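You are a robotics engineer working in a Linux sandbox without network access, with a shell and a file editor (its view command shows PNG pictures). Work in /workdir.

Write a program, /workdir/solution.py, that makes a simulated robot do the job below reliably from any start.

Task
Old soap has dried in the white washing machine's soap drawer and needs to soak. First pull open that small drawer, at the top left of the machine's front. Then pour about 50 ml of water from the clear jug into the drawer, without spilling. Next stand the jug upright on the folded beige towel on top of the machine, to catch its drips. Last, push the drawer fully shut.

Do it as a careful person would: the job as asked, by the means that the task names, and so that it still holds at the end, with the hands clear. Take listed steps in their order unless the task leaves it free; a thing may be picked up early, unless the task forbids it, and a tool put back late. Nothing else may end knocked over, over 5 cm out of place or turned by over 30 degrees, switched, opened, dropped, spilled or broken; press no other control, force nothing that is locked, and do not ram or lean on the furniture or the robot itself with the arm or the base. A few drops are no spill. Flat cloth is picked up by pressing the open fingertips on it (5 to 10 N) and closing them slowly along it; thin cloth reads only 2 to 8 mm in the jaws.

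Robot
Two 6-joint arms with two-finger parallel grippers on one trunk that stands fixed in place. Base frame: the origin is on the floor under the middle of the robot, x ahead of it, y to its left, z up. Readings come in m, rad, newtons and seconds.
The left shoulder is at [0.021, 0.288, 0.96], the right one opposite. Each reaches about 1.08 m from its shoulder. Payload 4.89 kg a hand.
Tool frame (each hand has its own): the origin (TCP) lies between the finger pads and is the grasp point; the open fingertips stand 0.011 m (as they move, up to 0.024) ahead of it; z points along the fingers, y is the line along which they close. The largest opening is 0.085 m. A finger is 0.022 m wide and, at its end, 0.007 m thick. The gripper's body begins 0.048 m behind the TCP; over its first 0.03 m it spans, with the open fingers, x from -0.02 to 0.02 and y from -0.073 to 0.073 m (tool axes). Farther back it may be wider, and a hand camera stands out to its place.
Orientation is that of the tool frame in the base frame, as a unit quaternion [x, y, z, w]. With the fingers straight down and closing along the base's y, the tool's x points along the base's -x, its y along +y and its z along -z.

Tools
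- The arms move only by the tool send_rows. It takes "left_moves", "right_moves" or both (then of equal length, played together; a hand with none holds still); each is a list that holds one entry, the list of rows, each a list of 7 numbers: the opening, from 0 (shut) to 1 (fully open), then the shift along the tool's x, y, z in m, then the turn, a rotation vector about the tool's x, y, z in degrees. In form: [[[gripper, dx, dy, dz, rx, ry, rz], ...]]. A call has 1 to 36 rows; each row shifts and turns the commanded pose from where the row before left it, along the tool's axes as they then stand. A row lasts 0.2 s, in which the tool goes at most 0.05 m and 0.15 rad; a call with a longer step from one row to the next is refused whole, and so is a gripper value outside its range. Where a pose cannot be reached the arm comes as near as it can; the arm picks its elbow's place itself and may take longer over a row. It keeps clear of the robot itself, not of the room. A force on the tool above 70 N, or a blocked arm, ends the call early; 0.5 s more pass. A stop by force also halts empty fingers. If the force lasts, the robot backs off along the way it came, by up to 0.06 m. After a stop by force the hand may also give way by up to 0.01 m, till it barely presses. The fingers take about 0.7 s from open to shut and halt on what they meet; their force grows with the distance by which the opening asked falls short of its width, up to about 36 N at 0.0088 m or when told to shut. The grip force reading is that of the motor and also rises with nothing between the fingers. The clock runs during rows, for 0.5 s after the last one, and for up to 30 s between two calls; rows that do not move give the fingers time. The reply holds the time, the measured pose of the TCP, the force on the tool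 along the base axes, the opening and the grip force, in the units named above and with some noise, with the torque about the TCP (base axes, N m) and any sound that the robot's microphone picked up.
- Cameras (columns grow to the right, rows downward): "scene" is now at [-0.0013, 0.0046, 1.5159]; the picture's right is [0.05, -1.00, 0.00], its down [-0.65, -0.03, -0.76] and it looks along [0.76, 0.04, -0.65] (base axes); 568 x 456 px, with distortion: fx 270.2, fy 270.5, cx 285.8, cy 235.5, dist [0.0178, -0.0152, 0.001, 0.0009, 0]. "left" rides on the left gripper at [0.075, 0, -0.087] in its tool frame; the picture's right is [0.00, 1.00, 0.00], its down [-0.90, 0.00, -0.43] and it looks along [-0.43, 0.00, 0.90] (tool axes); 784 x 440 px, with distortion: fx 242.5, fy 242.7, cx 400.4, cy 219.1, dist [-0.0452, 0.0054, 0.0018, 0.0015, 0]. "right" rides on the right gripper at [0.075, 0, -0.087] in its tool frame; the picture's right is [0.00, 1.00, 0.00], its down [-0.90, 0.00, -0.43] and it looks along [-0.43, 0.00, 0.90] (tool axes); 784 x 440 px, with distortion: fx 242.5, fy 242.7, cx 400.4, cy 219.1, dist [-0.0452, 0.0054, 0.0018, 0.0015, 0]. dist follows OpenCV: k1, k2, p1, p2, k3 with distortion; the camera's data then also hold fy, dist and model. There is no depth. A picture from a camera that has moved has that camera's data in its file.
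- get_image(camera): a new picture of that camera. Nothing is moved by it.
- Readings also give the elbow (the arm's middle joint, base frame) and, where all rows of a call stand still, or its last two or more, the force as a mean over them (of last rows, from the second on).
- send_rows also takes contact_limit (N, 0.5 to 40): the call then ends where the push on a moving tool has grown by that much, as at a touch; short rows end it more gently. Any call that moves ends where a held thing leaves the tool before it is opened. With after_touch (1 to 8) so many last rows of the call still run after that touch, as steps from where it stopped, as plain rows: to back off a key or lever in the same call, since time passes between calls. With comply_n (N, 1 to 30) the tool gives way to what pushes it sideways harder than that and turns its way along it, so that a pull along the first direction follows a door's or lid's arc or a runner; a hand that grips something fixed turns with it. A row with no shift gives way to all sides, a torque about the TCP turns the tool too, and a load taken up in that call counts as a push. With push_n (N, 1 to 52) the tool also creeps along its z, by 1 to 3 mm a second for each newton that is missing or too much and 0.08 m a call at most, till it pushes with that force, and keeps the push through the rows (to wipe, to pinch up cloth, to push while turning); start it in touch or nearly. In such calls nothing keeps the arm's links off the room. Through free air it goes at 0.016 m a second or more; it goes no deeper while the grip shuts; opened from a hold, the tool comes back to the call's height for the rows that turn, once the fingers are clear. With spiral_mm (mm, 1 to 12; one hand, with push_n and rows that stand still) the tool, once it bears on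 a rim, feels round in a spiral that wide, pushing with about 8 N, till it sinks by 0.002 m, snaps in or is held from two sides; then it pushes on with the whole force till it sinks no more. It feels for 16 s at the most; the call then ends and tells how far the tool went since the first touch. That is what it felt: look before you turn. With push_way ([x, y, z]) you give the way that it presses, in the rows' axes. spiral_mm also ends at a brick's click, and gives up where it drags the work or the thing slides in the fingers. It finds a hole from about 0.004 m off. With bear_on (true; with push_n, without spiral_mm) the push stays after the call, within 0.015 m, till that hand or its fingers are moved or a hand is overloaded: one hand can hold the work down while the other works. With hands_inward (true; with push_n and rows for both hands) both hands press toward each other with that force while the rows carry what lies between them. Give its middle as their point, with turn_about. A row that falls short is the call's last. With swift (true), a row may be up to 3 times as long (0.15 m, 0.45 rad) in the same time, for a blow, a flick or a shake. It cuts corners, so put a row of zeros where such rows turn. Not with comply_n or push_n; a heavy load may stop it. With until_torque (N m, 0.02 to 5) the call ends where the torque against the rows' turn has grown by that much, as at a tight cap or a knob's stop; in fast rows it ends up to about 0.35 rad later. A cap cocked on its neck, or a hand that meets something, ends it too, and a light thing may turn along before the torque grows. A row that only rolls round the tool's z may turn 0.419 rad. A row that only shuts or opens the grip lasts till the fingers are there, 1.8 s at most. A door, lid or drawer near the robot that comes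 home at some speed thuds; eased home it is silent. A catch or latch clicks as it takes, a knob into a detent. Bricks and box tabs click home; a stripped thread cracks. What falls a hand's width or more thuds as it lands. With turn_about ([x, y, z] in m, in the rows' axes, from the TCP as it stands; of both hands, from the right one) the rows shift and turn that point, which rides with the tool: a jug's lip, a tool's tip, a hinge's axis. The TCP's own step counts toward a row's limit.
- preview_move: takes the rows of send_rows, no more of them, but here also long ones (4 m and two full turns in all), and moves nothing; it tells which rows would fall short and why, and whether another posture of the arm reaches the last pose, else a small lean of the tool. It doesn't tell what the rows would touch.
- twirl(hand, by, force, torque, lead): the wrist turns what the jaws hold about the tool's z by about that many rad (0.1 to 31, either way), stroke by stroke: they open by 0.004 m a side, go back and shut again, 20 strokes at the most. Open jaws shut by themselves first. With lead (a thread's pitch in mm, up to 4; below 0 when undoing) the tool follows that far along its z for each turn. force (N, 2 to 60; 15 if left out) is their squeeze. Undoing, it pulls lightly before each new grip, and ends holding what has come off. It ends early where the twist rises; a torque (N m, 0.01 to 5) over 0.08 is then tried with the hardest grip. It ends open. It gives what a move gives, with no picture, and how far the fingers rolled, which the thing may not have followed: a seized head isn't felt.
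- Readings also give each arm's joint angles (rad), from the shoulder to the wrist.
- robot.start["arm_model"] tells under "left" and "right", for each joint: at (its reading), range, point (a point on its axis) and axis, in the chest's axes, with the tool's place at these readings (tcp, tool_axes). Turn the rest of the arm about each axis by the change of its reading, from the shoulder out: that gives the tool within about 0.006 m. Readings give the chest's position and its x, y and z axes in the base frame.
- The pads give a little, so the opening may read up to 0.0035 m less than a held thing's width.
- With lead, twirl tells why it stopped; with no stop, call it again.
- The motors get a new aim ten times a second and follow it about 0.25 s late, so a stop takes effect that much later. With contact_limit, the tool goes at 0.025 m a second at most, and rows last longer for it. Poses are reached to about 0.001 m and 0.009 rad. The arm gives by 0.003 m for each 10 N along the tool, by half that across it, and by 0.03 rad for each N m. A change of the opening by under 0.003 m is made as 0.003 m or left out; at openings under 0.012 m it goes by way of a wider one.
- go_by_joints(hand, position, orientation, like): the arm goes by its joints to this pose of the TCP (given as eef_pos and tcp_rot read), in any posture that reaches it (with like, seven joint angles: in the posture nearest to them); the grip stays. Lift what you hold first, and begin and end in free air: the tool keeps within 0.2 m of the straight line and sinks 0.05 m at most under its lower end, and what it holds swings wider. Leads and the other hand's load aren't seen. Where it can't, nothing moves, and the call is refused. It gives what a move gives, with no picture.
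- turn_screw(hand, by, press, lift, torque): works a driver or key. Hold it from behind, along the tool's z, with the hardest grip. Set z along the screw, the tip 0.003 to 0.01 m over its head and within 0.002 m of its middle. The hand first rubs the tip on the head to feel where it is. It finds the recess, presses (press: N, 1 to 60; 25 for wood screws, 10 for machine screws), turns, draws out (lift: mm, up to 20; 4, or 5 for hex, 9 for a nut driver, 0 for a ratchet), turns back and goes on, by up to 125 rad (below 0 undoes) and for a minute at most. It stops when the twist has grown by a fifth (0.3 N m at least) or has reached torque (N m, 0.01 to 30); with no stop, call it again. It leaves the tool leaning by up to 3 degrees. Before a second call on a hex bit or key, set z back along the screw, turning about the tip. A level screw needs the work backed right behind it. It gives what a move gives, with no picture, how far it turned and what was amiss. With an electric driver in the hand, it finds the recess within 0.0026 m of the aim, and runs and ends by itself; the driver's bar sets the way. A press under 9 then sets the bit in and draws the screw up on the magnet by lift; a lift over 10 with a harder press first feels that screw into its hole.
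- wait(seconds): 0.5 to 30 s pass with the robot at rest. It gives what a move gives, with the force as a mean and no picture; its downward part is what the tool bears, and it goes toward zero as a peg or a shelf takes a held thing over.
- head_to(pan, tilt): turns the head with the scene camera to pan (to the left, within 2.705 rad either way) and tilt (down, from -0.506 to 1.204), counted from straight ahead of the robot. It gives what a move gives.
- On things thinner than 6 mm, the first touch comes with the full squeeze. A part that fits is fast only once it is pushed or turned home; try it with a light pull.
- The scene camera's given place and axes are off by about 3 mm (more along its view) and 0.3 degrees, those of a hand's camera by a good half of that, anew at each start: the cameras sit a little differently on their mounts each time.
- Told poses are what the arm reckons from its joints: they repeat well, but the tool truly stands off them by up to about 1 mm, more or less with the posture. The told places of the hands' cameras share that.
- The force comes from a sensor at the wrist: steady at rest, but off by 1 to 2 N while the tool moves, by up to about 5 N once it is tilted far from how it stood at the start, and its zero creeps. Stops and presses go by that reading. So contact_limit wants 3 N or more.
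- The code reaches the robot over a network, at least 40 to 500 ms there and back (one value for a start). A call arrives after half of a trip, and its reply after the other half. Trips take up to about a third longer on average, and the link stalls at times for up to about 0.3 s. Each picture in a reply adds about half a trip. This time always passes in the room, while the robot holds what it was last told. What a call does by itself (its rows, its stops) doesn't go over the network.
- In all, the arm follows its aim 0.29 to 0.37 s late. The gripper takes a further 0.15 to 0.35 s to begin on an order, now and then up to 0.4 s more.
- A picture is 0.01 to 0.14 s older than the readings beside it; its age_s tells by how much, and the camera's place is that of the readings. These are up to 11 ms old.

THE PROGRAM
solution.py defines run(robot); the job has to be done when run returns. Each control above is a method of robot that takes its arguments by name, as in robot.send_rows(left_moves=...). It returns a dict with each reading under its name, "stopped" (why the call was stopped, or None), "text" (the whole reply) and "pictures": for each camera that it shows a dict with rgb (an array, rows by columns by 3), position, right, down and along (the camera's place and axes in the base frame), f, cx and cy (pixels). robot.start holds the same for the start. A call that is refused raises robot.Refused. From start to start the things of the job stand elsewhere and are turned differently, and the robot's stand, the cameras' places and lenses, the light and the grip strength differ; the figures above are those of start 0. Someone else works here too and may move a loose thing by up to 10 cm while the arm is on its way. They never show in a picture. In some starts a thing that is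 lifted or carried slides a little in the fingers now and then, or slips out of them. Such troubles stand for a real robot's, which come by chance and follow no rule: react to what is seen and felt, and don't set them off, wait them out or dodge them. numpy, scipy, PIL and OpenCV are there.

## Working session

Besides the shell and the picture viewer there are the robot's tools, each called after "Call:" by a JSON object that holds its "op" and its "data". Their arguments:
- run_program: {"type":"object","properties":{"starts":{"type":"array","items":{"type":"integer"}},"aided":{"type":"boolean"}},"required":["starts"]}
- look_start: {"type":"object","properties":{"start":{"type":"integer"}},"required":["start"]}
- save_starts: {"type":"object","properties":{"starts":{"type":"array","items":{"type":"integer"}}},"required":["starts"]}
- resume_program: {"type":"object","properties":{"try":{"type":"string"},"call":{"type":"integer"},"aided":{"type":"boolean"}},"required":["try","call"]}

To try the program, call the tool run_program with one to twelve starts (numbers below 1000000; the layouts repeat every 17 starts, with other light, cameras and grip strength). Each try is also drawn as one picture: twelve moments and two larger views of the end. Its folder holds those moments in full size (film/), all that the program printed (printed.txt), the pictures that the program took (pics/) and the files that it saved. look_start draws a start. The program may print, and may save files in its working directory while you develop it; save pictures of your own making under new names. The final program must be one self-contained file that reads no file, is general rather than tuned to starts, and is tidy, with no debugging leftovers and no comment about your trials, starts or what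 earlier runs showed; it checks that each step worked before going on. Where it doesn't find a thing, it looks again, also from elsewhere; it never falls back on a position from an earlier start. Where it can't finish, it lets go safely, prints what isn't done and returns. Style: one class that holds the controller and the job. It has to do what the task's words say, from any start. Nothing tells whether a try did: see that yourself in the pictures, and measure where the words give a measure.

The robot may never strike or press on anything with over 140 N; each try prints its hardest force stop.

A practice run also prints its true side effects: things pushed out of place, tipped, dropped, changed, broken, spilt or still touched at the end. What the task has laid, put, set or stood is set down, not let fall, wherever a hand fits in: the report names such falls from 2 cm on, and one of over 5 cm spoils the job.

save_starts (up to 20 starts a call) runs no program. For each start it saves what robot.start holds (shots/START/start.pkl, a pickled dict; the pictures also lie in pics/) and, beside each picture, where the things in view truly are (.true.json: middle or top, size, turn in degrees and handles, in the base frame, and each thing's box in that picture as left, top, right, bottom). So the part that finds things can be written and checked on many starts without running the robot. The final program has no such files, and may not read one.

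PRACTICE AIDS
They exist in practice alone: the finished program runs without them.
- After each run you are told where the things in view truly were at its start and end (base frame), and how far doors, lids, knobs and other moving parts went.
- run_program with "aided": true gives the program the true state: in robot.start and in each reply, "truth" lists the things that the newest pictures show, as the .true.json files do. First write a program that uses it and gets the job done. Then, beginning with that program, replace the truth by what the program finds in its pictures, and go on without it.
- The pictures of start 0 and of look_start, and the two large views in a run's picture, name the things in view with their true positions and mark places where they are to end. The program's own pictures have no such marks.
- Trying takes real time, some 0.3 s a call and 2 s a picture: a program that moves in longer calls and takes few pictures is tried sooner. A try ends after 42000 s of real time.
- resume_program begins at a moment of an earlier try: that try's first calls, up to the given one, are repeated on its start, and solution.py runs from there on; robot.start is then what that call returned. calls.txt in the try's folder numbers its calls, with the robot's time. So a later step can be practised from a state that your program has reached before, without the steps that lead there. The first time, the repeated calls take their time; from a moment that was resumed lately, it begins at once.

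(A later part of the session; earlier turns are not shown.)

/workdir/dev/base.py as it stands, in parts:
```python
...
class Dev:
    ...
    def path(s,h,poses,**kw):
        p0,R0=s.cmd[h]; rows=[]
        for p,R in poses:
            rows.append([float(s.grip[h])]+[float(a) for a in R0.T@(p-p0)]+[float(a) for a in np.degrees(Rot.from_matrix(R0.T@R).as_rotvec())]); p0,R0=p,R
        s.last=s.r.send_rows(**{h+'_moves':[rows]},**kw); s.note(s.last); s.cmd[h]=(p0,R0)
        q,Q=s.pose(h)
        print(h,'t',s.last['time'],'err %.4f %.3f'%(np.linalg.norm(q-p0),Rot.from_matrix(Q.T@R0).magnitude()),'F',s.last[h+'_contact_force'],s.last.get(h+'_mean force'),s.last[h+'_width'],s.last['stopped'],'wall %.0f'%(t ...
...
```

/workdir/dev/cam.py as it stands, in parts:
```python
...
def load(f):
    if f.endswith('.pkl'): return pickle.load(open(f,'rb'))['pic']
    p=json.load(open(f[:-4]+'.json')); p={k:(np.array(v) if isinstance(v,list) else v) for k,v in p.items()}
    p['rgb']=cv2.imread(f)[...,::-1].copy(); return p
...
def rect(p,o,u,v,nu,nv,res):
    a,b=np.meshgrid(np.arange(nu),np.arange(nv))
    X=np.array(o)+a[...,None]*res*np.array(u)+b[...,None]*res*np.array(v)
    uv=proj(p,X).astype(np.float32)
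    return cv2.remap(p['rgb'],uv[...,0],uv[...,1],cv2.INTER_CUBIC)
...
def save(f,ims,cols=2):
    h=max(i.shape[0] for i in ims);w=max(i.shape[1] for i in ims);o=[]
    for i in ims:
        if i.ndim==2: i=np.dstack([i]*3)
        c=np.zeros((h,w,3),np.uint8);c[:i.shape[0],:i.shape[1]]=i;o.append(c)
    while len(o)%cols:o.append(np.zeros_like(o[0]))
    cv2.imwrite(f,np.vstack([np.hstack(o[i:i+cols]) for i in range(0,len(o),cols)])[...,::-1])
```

View /tmp/a.png

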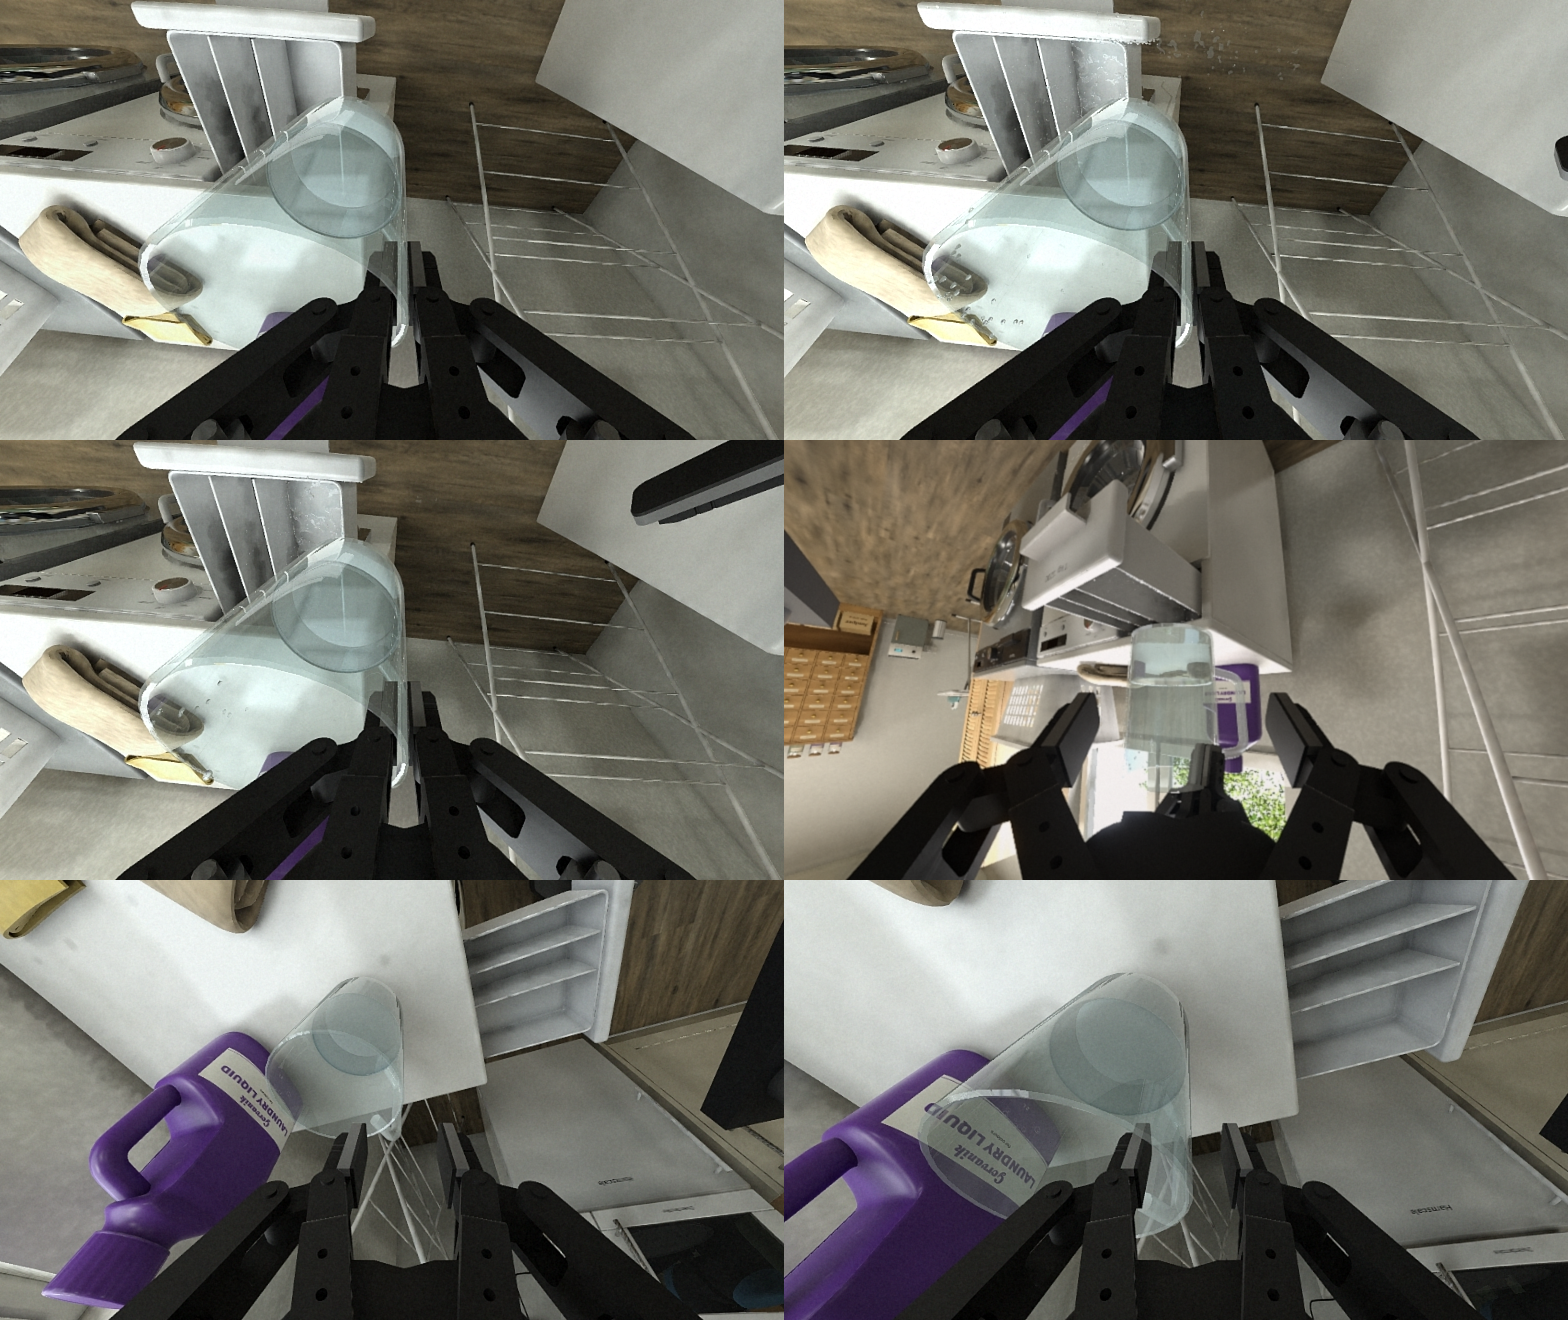

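View /tmp/b.png

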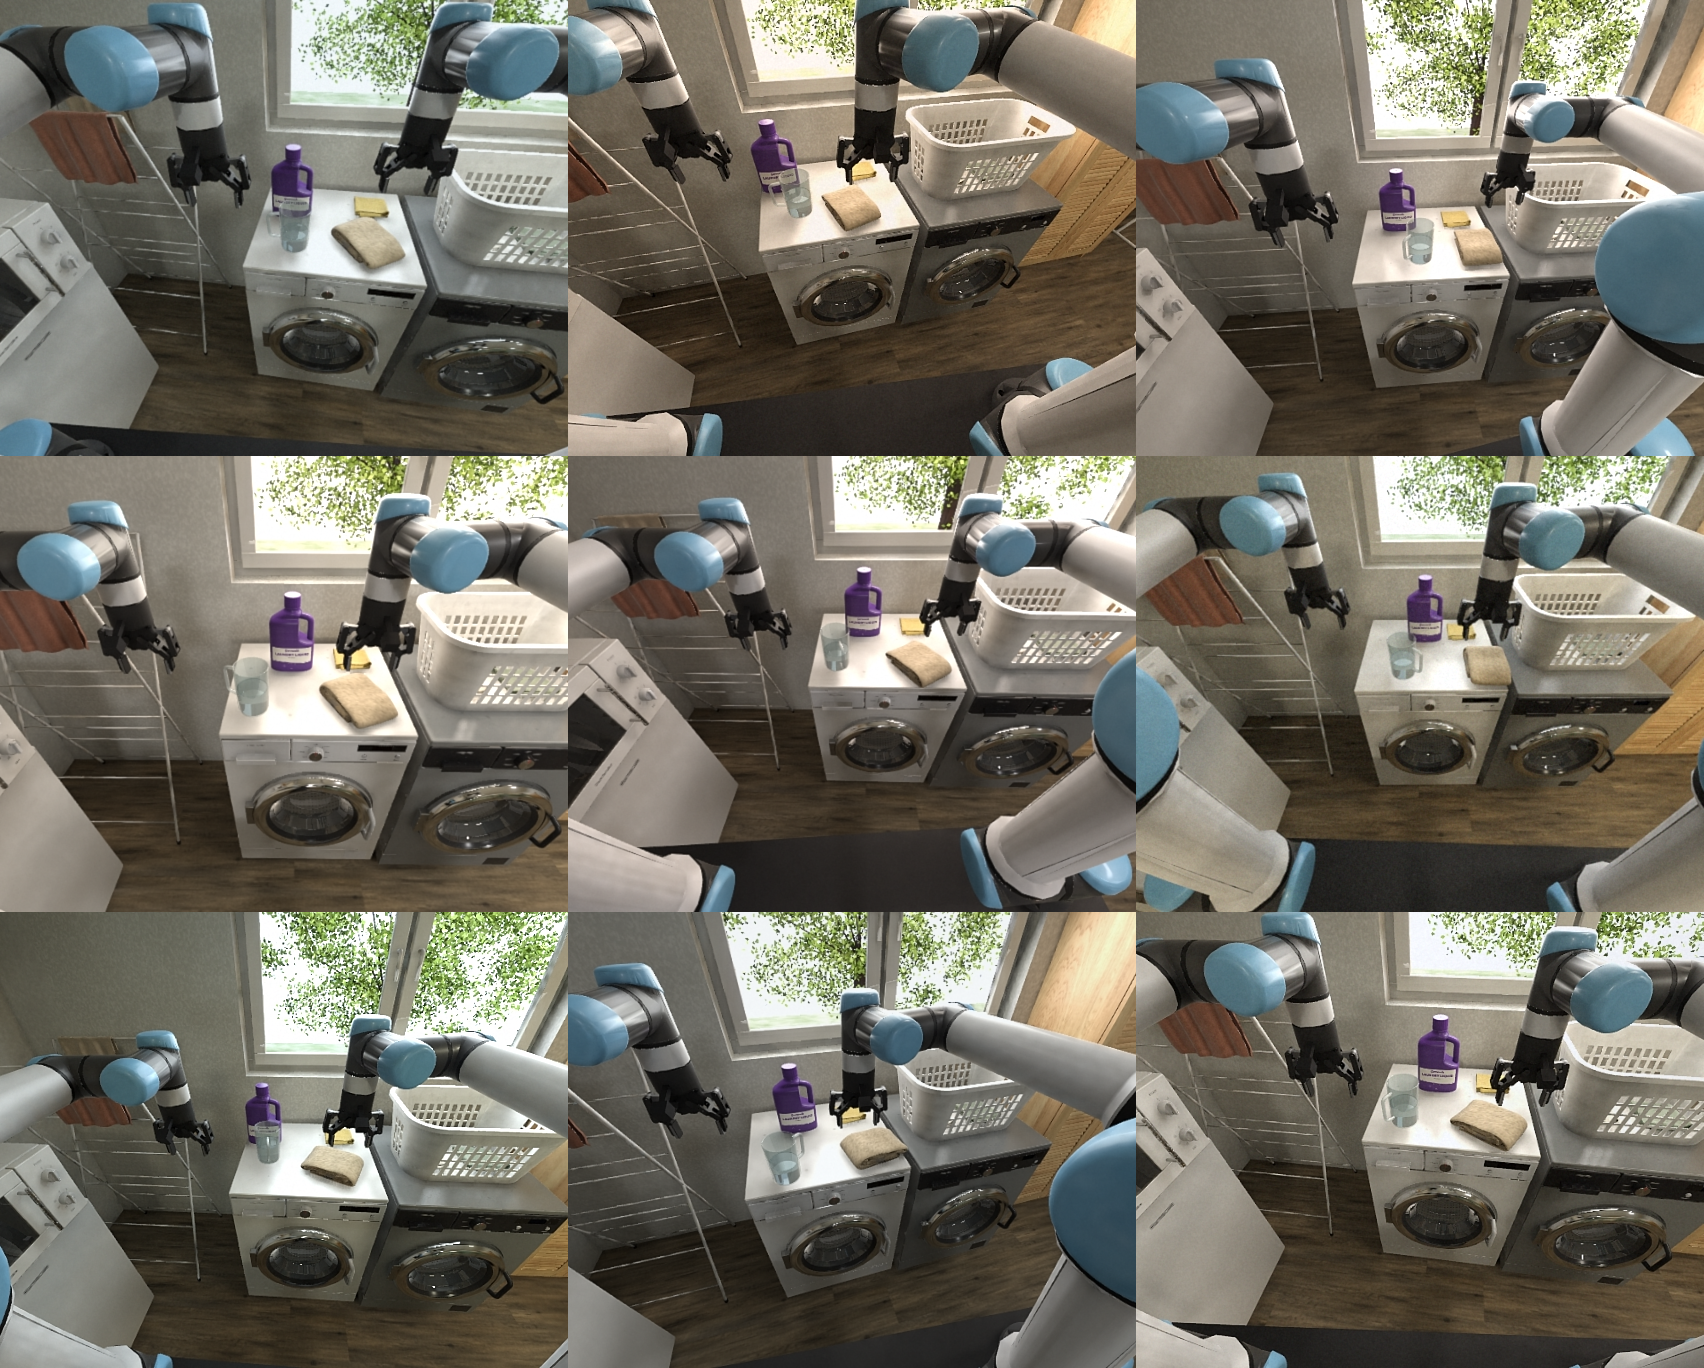

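View /tmp/c.png

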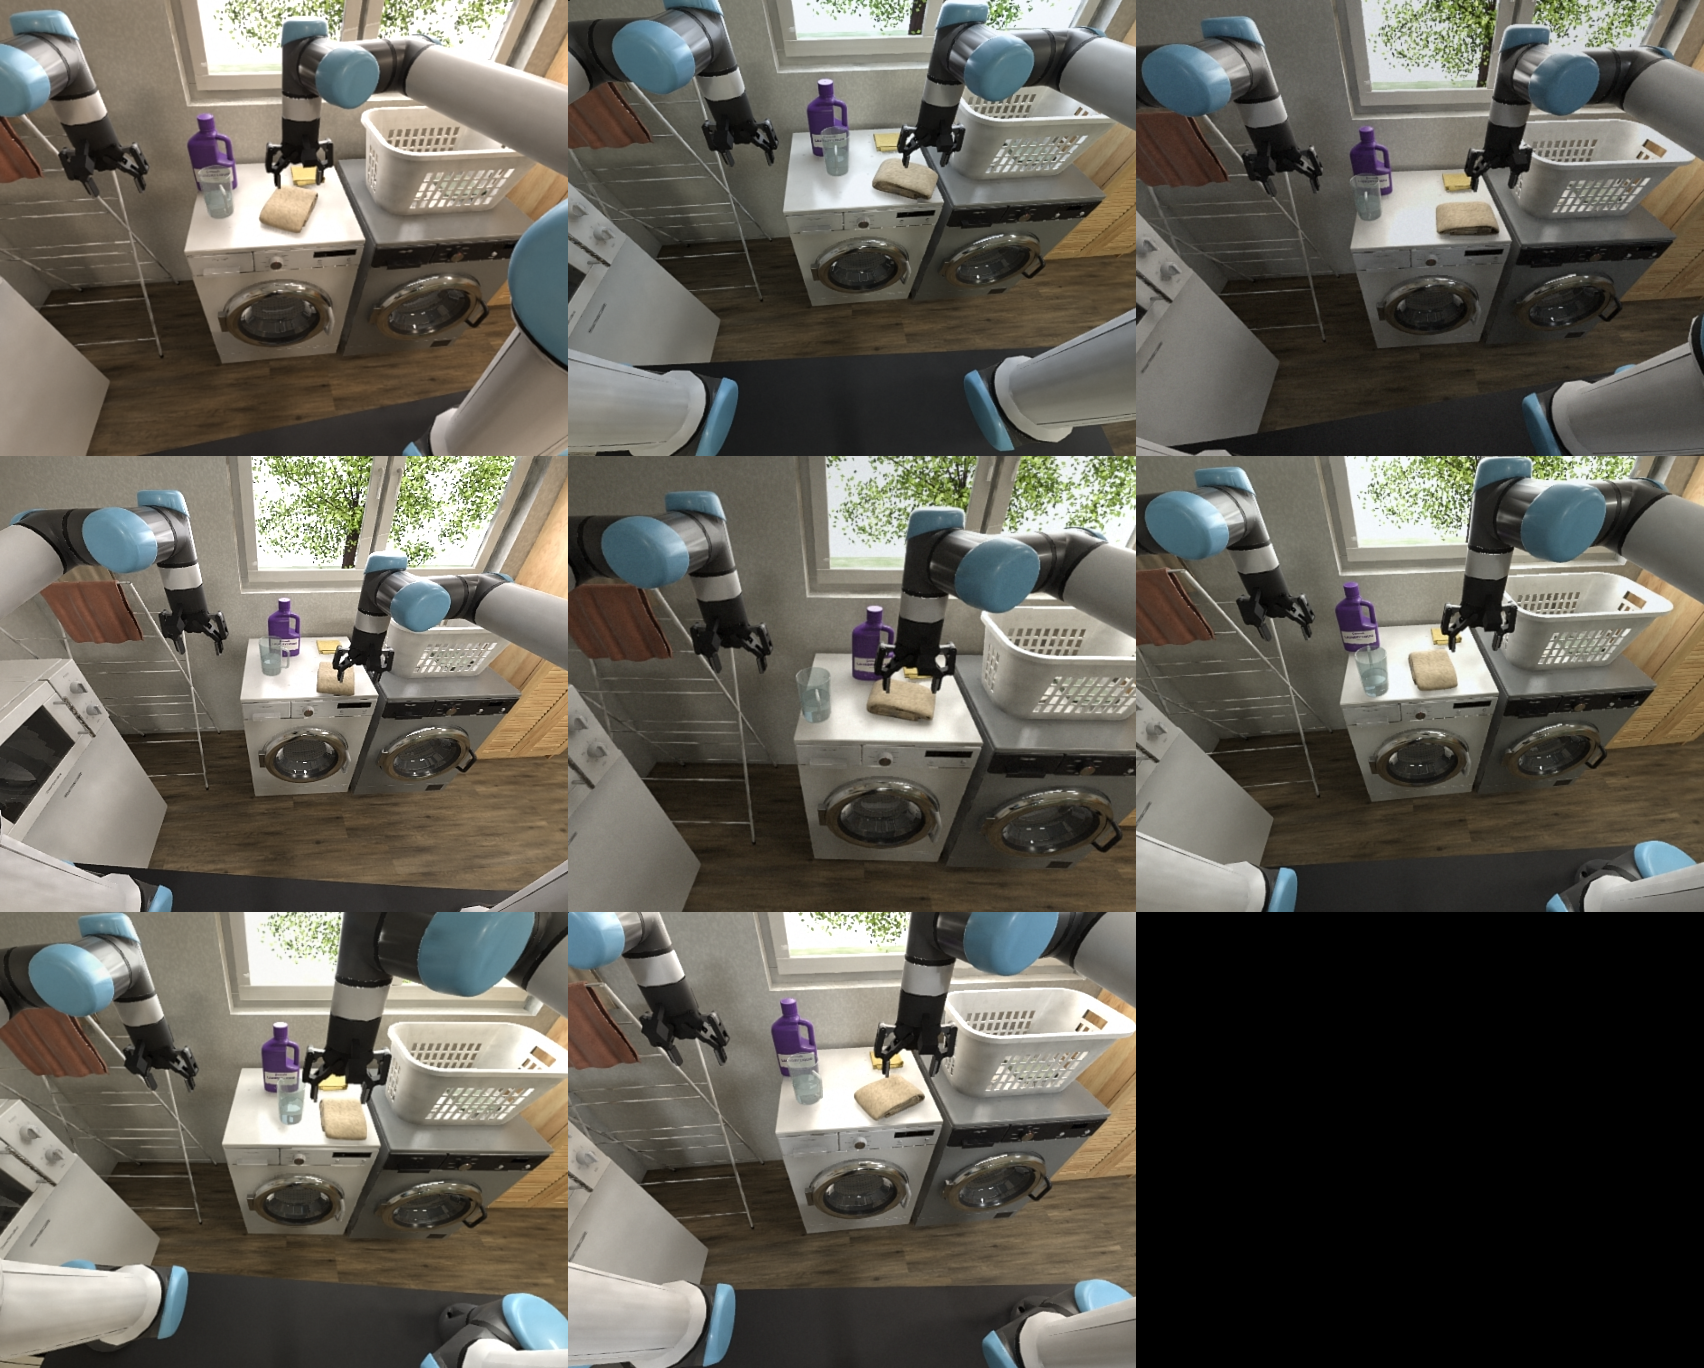

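```bash
cd /workdir; cat > dev/lay.py <<'E'
import json,glob,pickle,numpy as np
def layout(n):
    T={}
    for f in glob.glob('/workdir/shots/%d/pics/*.true.json'%n):
        for t in json.load(open(f))['things']: T[t['name']]=t
    return T
def mframe(T):
    dr=T['washing machine soap drawer']; H=np.array(dr['handles'][0]); c=np.array(dr['centre'])
    ax=np.array(dr['axis']); ax/=np.linalg.norm(ax); H=H-ax*dr['now']
    return np.array([H[0],H[1],np.arctan2(-ax[1],-ax[0])])
if __name__=='__main__':
  for n in range(17):
    T=layout(n); m=mframe(T); c,s=np.cos(m[2]),np.sin(m[2])
    def L(p): d=np.array(p[:2])-m[:2]; return np.array([c*d[0]+s*d[1],-s*d[0]+c*d[1]]).round(3)
    o='%2d M %.3f %.3f %5.1f z%.3f'%(n,m[0],m[1],np.degrees(m[2]),T['washing machine soap drawer']['handles'][0][2])
    j=T['water jug']; a=np.radians(j['yaw']); C=np.array(j['centre'][:2])+0.024*np.array([np.cos(a),np.sin(a)])
    o+=' jug %s %s h%4.0f %s'%(C.round(3),L(C),(j['yaw']+360)%360-180,j['size'])
    for k in T:
        if k not in('water jug','washing machine soap drawer'): o+=' | %s %s %s y%4.0f'%(k[:6],T[k]['centre'],L(T[k]['centre']),T[k]['yaw']-np.degrees(m[2]))
    print(o)
    st=pickle.load(open('/workdir/shots/%d/start.pkl'%n,'rb'))
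    print('      ',st['left_eef_pos'],st['right_eef_pos'],st['chest position'],st['head pan, tilt'],st['left_tcp_rot'],st['right_tcp_rot'])
E
python3 dev/lay.py
```

```text
 0 M 0.583 0.076  -4.6 z0.751 jug [0.741 0.008] [ 0.163 -0.055] h  95 [0.155, 0.107, 0.16] | folded [0.75, -0.25, 0.878] [ 0.192 -0.312] y-145
       [0.4433, 0.1665, 1.2231] [0.5131, -0.2261, 1.2256] [0.0, 0.0001, 0.96] [0.054, 0.703] [0.0, 1.0, 0.0, -0.001] [0.0, 1.0, 0.0, 0.0]
 1 M 0.580 0.143   6.9 z0.751 jug [0.798 0.116] [ 0.213 -0.053] h  99 [0.155, 0.107, 0.16] | folded [0.786, -0.084, 0.878] [ 0.177 -0.25 ] y  15
       [0.4965, 0.2613, 1.2103] [0.4632, -0.101, 1.2033] [0.0, -0.0001, 0.9599] [-0.113, 0.799] [0.0, 1.0, 0.0, 0.001] [0.001, 1.0, 0.0, 0.0]Traceback (most recent call last):
  File "/workdir/dev/lay.py", line 19, in <module>
    if k not in('water jug','washing machine soap drawer'): o+=' | %s %s %s y%4.0f'%(k[:6],T[k]['centre'],L(T[k]['centre']),T[k]['yaw']-np.degrees(m[2]))
                                                                                                                            ~~~~^^^^^^^
KeyError: 'yaw'
```

```bash
cd /workdir; sed -i "s/T\[k\]\['yaw'\]-np/T[k].get('yaw',0)-np/; s/^    print('      ',st.*/    print('      ',st['left_eef_pos'],st['right_eef_pos'],st['head pan, tilt'])/" dev/lay.py; python3 dev/lay.py; cat shots/2/pics/*.true.json | head -c 2500
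```

```text
 0 M 0.583 0.076  -4.6 z0.751 jug [0.741 0.008] [ 0.163 -0.055] h  95 [0.155, 0.107, 0.16] | folded [0.75, -0.25, 0.878] [ 0.192 -0.312] y-145
       [0.4433, 0.1665, 1.2231] [0.5131, -0.2261, 1.2256] [0.054, 0.703]
 1 M 0.580 0.143   6.9 z0.751 jug [0.798 0.116] [ 0.213 -0.053] h  99 [0.155, 0.107, 0.16] | folded [0.786, -0.084, 0.878] [ 0.177 -0.25 ] y  15
       [0.4965, 0.2613, 1.2103] [0.4632, -0.101, 1.2033] [-0.113, 0.799]
 2 M 0.642 0.012  -6.9 z0.751 jug [ 0.782 -0.161] [ 0.16  -0.155] h 129 [0.155, 0.107, 0.16] | folded [0.793, -0.41, 0.878] [ 0.201 -0.401] y  -0 | washin [0.623, -0.328, 0.76] [ 0.022 -0.34 ] y   7 | washin [0.611, -0.433, 0.76] [ 0.023 -0.445] y   7
       [0.4522, 0.1407, 1.2245] [0.5917, -0.3738, 1.1837] [-0.188, 0.621]
 3 M 0.606 0.097  -0.0 z0.751 jug [0.757 0.11 ] [0.151 0.013] h  69 [0.155, 0.107, 0.16] | folded [0.78, -0.229, 0.878] [ 0.174 -0.326] y-153 | microw [0.491, 0.673, 1.045] [-0.115  0.576] y   0 | washin [0.62, -0.088, 0.776] [ 0.014 -0.185] y   0 | washin [0.629, -0.243, 0.76] [ 0.023 -0.34 ] y   0 | microw [0.491, 0.673, 0.948] [-0.115  0.576] y   0 | aired  [0.736, 0.693, 1.188] [0.13  0.596] y   0
       [0.5327, 0.295, 1.1558] [0.5331, -0.1721, 1.1663] [0.01, 0.675]
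 4 M 0.620 0.033  -4.6 z0.751 jug [0.782 0.026] [0.162 0.006] h-163 [0.155, 0.107, 0.16] | folded [0.752, -0.302, 0.878] [ 0.158 -0.323] y  34 | washin [0.615, -0.308, 0.76] [ 0.022 -0.34 ] y   5 | washin [0.619, -0.153, 0.776] [ 0.014 -0.185] y   5 | washin [0.606, -0.412, 0.76] [ 0.022 -0.445] y   5 | microw [0.552, 0.617, 1.045] [-0.114  0.577] y   5
       [0.5252, 0.1954, 1.1338] [0.568, -0.2839, 1.1266] [-0.054, 0.813]
 5 M 0.627 0.177   1.7 z0.751 jug [0.765 0.104] [ 0.136 -0.077] h-125 [0.155, 0.107, 0.16] | folded [0.803, -0.239, 0.878] [ 0.163 -0.421] y-180 | washin [0.66, -0.162, 0.76] [ 0.023 -0.34 ] y  -2 | washin [0.647, -0.008, 0.776] [ 0.014 -0.186] y  -2 | washin [0.664, -0.267, 0.76] [ 0.024 -0.445] y  -2
       [0.5663, 0.278, 1.1818] [0.5426, -0.1414, 1.1675] [0.031, 0.785]
 6 M 0.609 0.159  -0.0 z0.751 jug [0.866 0.141] [ 0.257 -0.018] h-171 [0.155, 0.107, 0.16] | folded [0.813, -0.141, 0.878] [ 0.204 -0.3  ] y  65 | washin [0.623, -0.026, 0.776] [ 0.014 -0.185] y   0 | washin [0.631, -0.181, 0.76] [ 0.022 -0.34 ] y   0 | washin [0.631, -0.286, 0.76] [ 0.022 -0.445] y   0 | microw [0.494, 0.735, 1.045] [-0.115  0.576] y   0
       [0.5212, 0.3074, 1.1316] [0.5456, -0.129, 1.1591] [0.065, 0.611]
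 7 M 0.563 0.154   5.8 z0.751 jug [0.669 0.131] [ 0.104 -0.033] h -46 [0.155, 0.107, 0.16] | folded [0.758, -0.212, 0.878] [ 0.157 -0.384] y -79 | washin [0.596, -0.029, 0.776] [ 0.014 -0.185] y  -6 | washin [0.621, -0.182, 0.76] [ 0.024 -0.34 ] y  -6 | washin [0.632, -0.286, 0.76] [ 0.024 -0.445] y  -6
       [0.5003, 0.2526, 1.1895] [0.55, -0.1087, 1.1393] [-0.155, 0.696]
 8 M 0.667 0.122  -5.7 z0.751 jug [0.822 0.086] [ 0.158 -0.02 ] h 139 [0.155, 0.107, 0.16] | folded [0.793, -0.217, 0.878] [ 0.159 -0.325] y  59 | washin [0.656, -0.219, 0.76] [ 0.023 -0.34 ] y   6 | washin [0.663, -0.064, 0.776] [ 0.015 -0.185] y   6 | washin [0.646, -0.323, 0.76] [ 0.023 -0.445] y   6
       [0.5189, 0.2113, 1.1666] [0.5227, -0.2028, 1.1498] [0.028, 0.773]
 9 M 0.642 0.090  -4.6 z0.751 jug [0.87  0.075] [0.228 0.004] h-162 [0.155, 0.107, 0.16] | folded [0.829, -0.175, 0.878] [ 0.208 -0.249] y 155 | washin [0.641, -0.095, 0.776] [ 0.014 -0.184] y   5 | washin [0.637, -0.251, 0.76] [ 0.022 -0.34 ] y   5 | microw [0.572, 0.674, 1.045] [-0.116  0.577] y   5
       [0.5552, 0.2464, 1.1734] [0.5424, -0.1415, 1.1602] [-0.166, 0.745]
10 M 0.618 0.119   2.3 z0.751 jug [0.881 0.03 ] [ 0.259 -0.099] h-179 [0.155, 0.107, 0.16] | folded [0.778, -0.237, 0.878] [ 0.146 -0.362] y-116 | washin [0.654, -0.22, 0.76] [ 0.022 -0.34 ] y  -2 | washin [0.64, -0.065, 0.776] [ 0.015 -0.185] y  -2 | washin [0.659, -0.325, 0.76] [ 0.023 -0.445] y  -2
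       [0.5153, 0.2219, 1.1495] [0.5228, -0.2006, 1.1262] [-0.042, 0.89]
11 M 0.630 0.045  -4.6 z0.751 jug [0.858 0.077] [0.225 0.05 ] h-178 [0.155, 0.107, 0.16] | folded [0.748, -0.3, 0.878] [ 0.145 -0.334] y  88 | washin [0.624, -0.296, 0.76] [ 0.021 -0.34 ] y   5 | washin [0.628, -0.141, 0.776] [ 0.013 -0.186] y   5
       [0.5235, 0.2016, 1.1968] [0.4955, -0.2616, 1.181] [-0.15, 0.745]
12 M 0.732 0.127   5.8 z0.751 jug [0.966 0.124] [ 0.232 -0.027] h-116 [0.155, 0.107, 0.16] | folded [0.907, -0.181, 0.878] [ 0.143 -0.324] y -13 | washin [0.764, -0.056, 0.776] [ 0.013 -0.185] y  -6
       [0.5068, 0.2415, 1.2245] [0.5358, -0.1655, 1.1318] [0.056, 0.688]
13 M 0.610 0.090  -0.6 z0.751 jug [0.76  0.136] [0.15  0.048] h-165 [0.155, 0.107, 0.16] | folded [0.815, -0.165, 0.878] [ 0.208 -0.253] y-103 | washin [0.621, -0.096, 0.776] [ 0.013 -0.186] y   1
       [0.5054, 0.2408, 1.2015] [0.4616, -0.1087, 1.1857] [0.002, 0.651]
14 M 0.620 0.155   2.9 z0.751 jug [0.717 0.137] [ 0.096 -0.023] h  13 [0.155, 0.107, 0.16] | folded [0.805, -0.083, 0.878] [ 0.173 -0.247] y-175
       [0.5326, 0.2869, 1.1992] [0.4527, -0.1405, 1.2075] [-0.052, 0.761]
15 M 0.568 0.180   2.9 z0.751 jug [0.755 0.038] [ 0.18  -0.152] h  34 [0.155, 0.107, 0.16] | folded [0.75, -0.169, 0.878] [ 0.164 -0.358] y-180
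       [0.466, 0.3116, 1.1836] [0.3814, -0.0719, 1.2318] [0.072, 0.829]
16 M 0.621 0.153   4.6 z0.751 jug [0.832 0.165] [ 0.211 -0.004] h-137 [0.155, 0.107, 0.16] | folded [0.81, -0.144, 0.878] [ 0.165 -0.311] y 117 | microw [0.46, 0.718, 1.045] [-0.115  0.576] y  -5
       [0.505, 0.3164, 1.208] [0.4586, -0.1199, 1.2066] [-0.014, 0.852]
{"time_s": 0.0, "things": [{"name": "washing machine soap drawer", "centre": [0.746, -0.005, 0.77], "handles": [[0.642, 0.012, 0.751]], "moves": "slides", "axis": [-0.99, 0.12, 0.0], "now": 0.0, "shut_open": [0.0, 0.2], "box": [300, 214, 390, 247]}, {"name": "water jug", "centre": [0.767, -0.142, 0.93], "size": [0.155, 0.107, 0.16], "yaw": -51.0, "tilt": 0, "foot_top_z": [0.85, 1.01], "box": [216, 269, 280, 330]}, {"name": "folded hand towel", "centre": [0.793, -0.41, 0.878], "size": [0.238, 0.176, 0.055], "yaw": -7.0, "tilt": 0, "foot_top_z": [0.85, 0.905], "box": [130, 249, 223, 329]}, {"name": "washing machine power button", "centre": [0.623, -0.328, 0.76], "handles": [[0.621, -0.328, 0.76]], "moves": "slides", "axis": [0.99, -0.12, 0.0], "now": -0.0, "shut_open": [0.0, 0.002], "box": [214, 211, 221, 215]}, {"name": "washing machine start button", "centre": [0.611, -0.433, 0.76], "handles": [[0.609, -0.433, 0.76]], "moves": "slides", "axis": [0.99, -0.12, 0.0], "now": -0.0, "shut_open": [0.0, 0.002], "box": [175, 207, 182, 211]}]}{"time_s": 0.0, "things": [{"name": "washing machine soap drawer", "centre": [0.746, -0.005, 0.77], "handles": [[0.642, 0.012, 0.751]], "moves": "slides", "axis": [-0.99, 0.12, 0.0], "now": 0.0, "shut_open": [0.0, 0.2], "box": [522, 165, 638, 200]}, {"name": "water jug", "centre": [0.767, -0.142, 0.93], "size": [0.155, 0.107, 0.16], "yaw": -51.0, "tilt": 0, "foot_top_z": [0.85, 1.01], "box": [480, 227, 597, 325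]}, {"name": "folded hand towel", "centre": [0.793, -0.41, 0.878], "size": [0.238, 0.176, 0.055], "yaw": -7.0, "tilt": 0, "foot_top_z": [0.85, 0.905], "box": [339, 201, 432, 306]}, {"name": "washing machine power button", "centre": [0.623, -0.328, 0.76], "handles": [[0.621, -0.328, 0.76]], "moves": "slides", "axis": [0.99, -0.12, 0.0], "now": -0.0, "shut_open": [0.0, 0.002]}, {"name": "washing machine start button", "centre": [0.611, -0.433, 0.76], "handles": [[0.609, -0.433, 0.76]], "moves": "slides", "axis": [0.99, -0.12, 0.0], "now": -0.0, "shut_open": [0.0, 0.002]}]}{"time_s": 0.0, "things": [{"name": "washing machine soap drawer", "centre": [0.746, -0.005, 0.77], "handles": [[0.642, 0.012, 0.751]], "moves": "slides", "axis": [-0.99, 0.12, 0.0], "now": 0.0, "shut_open": [0.0, 0.2], "box": [218, 284, 275, 308]}, {"name": "water jug", "centre": [0.767, -0.142, 0.93], "size": [0.155, 0.107, 0.16], "yaw": -51.0, "tilt": 0, "foot_top_z": [0.85, 1.01], "box": [266, 218, 298, 266]}, {"name": "folded hand towel", "centre": [0
```

```bash
cd /workdir; python3 - <<'E'
import sys; sys.path.insert(0,'dev')
from cam import *
from lay import *
ims=[]
for n in (2,7,12,13):
    ims+=[load('shots/%d/pics/000_%s.png'%(n,c))['rgb'] for c in('left','right')]
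save('/tmp/a.png',ims,2)
ims=[];tops=[]
for n in range(17):
    p=load('shots/%d/pics/000_scene.png'%n); m=mframe(layout(n)); f=np.array([np.cos(m[2]),np.sin(m[2]),0]); l=np.array([-f[1],f[0],0]); H=np.array([m[0],m[1],0])
    ims.append(rect(p,H+f*0.02+l*0.2+[0,0,0.9],-l,[0,0,-1],400,470,0.002))
    tops.append(rect(p,H+f*0.7+l*0.2+[0,0,0.85],-l,-f,400,380,0.002))
    st=pickle.load(open('/workdir/shots/%d/start.pkl'%n,'rb')); print(n,st['left_joint angles'][5],st['right_joint angles'][5],p['position'],p['f'],p['rgb'].shape,st['pictures']['right']['f'],st['pictures']['right']['rgb'].shape)
save('/tmp/b.png',ims[:12]+[np.mean(ims,0).astype(np.uint8)]+ims[12:14],5)
save('/tmp/c.png',tops[:14]+[np.mean(tops,0).astype(np.uint8)],5)
E
```

```text
0 1.571 1.571 [-0.0013  0.0046  1.5159] 270.2 (456, 568, 3) 242.5 (440, 784, 3)
1 1.571 1.571 [-0.0059 -0.0091  1.5078] 252.2 (456, 568, 3) 242.5 (440, 784, 3)
2 1.571 1.571 [ 0.0001 -0.0165  1.523 ] 246.7 (456, 568, 3) 242.5 (440, 784, 3)
3 1.571 1.571 [-0.0001  0.0009  1.5183] 304.4 (456, 568, 3) 242.5 (440, 784, 3)
4 1.569 1.571 [-0.0061 -0.0043  1.5069] 245.3 (456, 568, 3) 242.5 (440, 784, 3)
5 1.569 1.571 [-0.0047  0.0026  1.509 ] 242.3 (456, 568, 3) 242.5 (440, 784, 3)
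6 1.571 1.571 [0.0018 0.0057 1.5237] 241.9 (456, 568, 3) 242.5 (440, 784, 3)
7 1.571 1.571 [-0.002  -0.0132  1.5164] 252.1 (456, 568, 3) 242.5 (440, 784, 3)
8 1.571 1.571 [-0.0041  0.0022  1.5101] 282.9 (456, 568, 3) 242.5 (440, 784, 3)
9 1.571 1.573 [-0.004  -0.0136  1.5124] 287.6 (456, 568, 3) 242.5 (440, 784, 3)
10 1.571 1.571 [-0.0101 -0.0032  1.5007] 250.7 (456, 568, 3) 242.5 (440, 784, 3)
11 1.573 1.571 [-0.0039 -0.0124  1.5123] 256.0 (456, 568, 3) 242.5 (440, 784, 3)
12 1.571 1.571 [-0.0007  0.0048  1.5172] 238.8 (456, 568, 3) 242.5 (440, 784, 3)
13 1.571 1.571 [0.0007 0.0002 1.5203] 289.2 (456, 568, 3) 242.5 (440, 784, 3)
14 1.571 1.571 [-0.0038 -0.0042  1.511 ] 251.4 (456, 568, 3) 242.5 (440, 784, 3)
15 1.571 1.571 [-0.007   0.0057  1.5055] 239.9 (456, 568, 3) 242.5 (440, 784, 3)
16 1.571 1.569 [-0.0079 -0.0011  1.5037] 267.4 (456, 568, 3) 242.5 (440, 784, 3)
```

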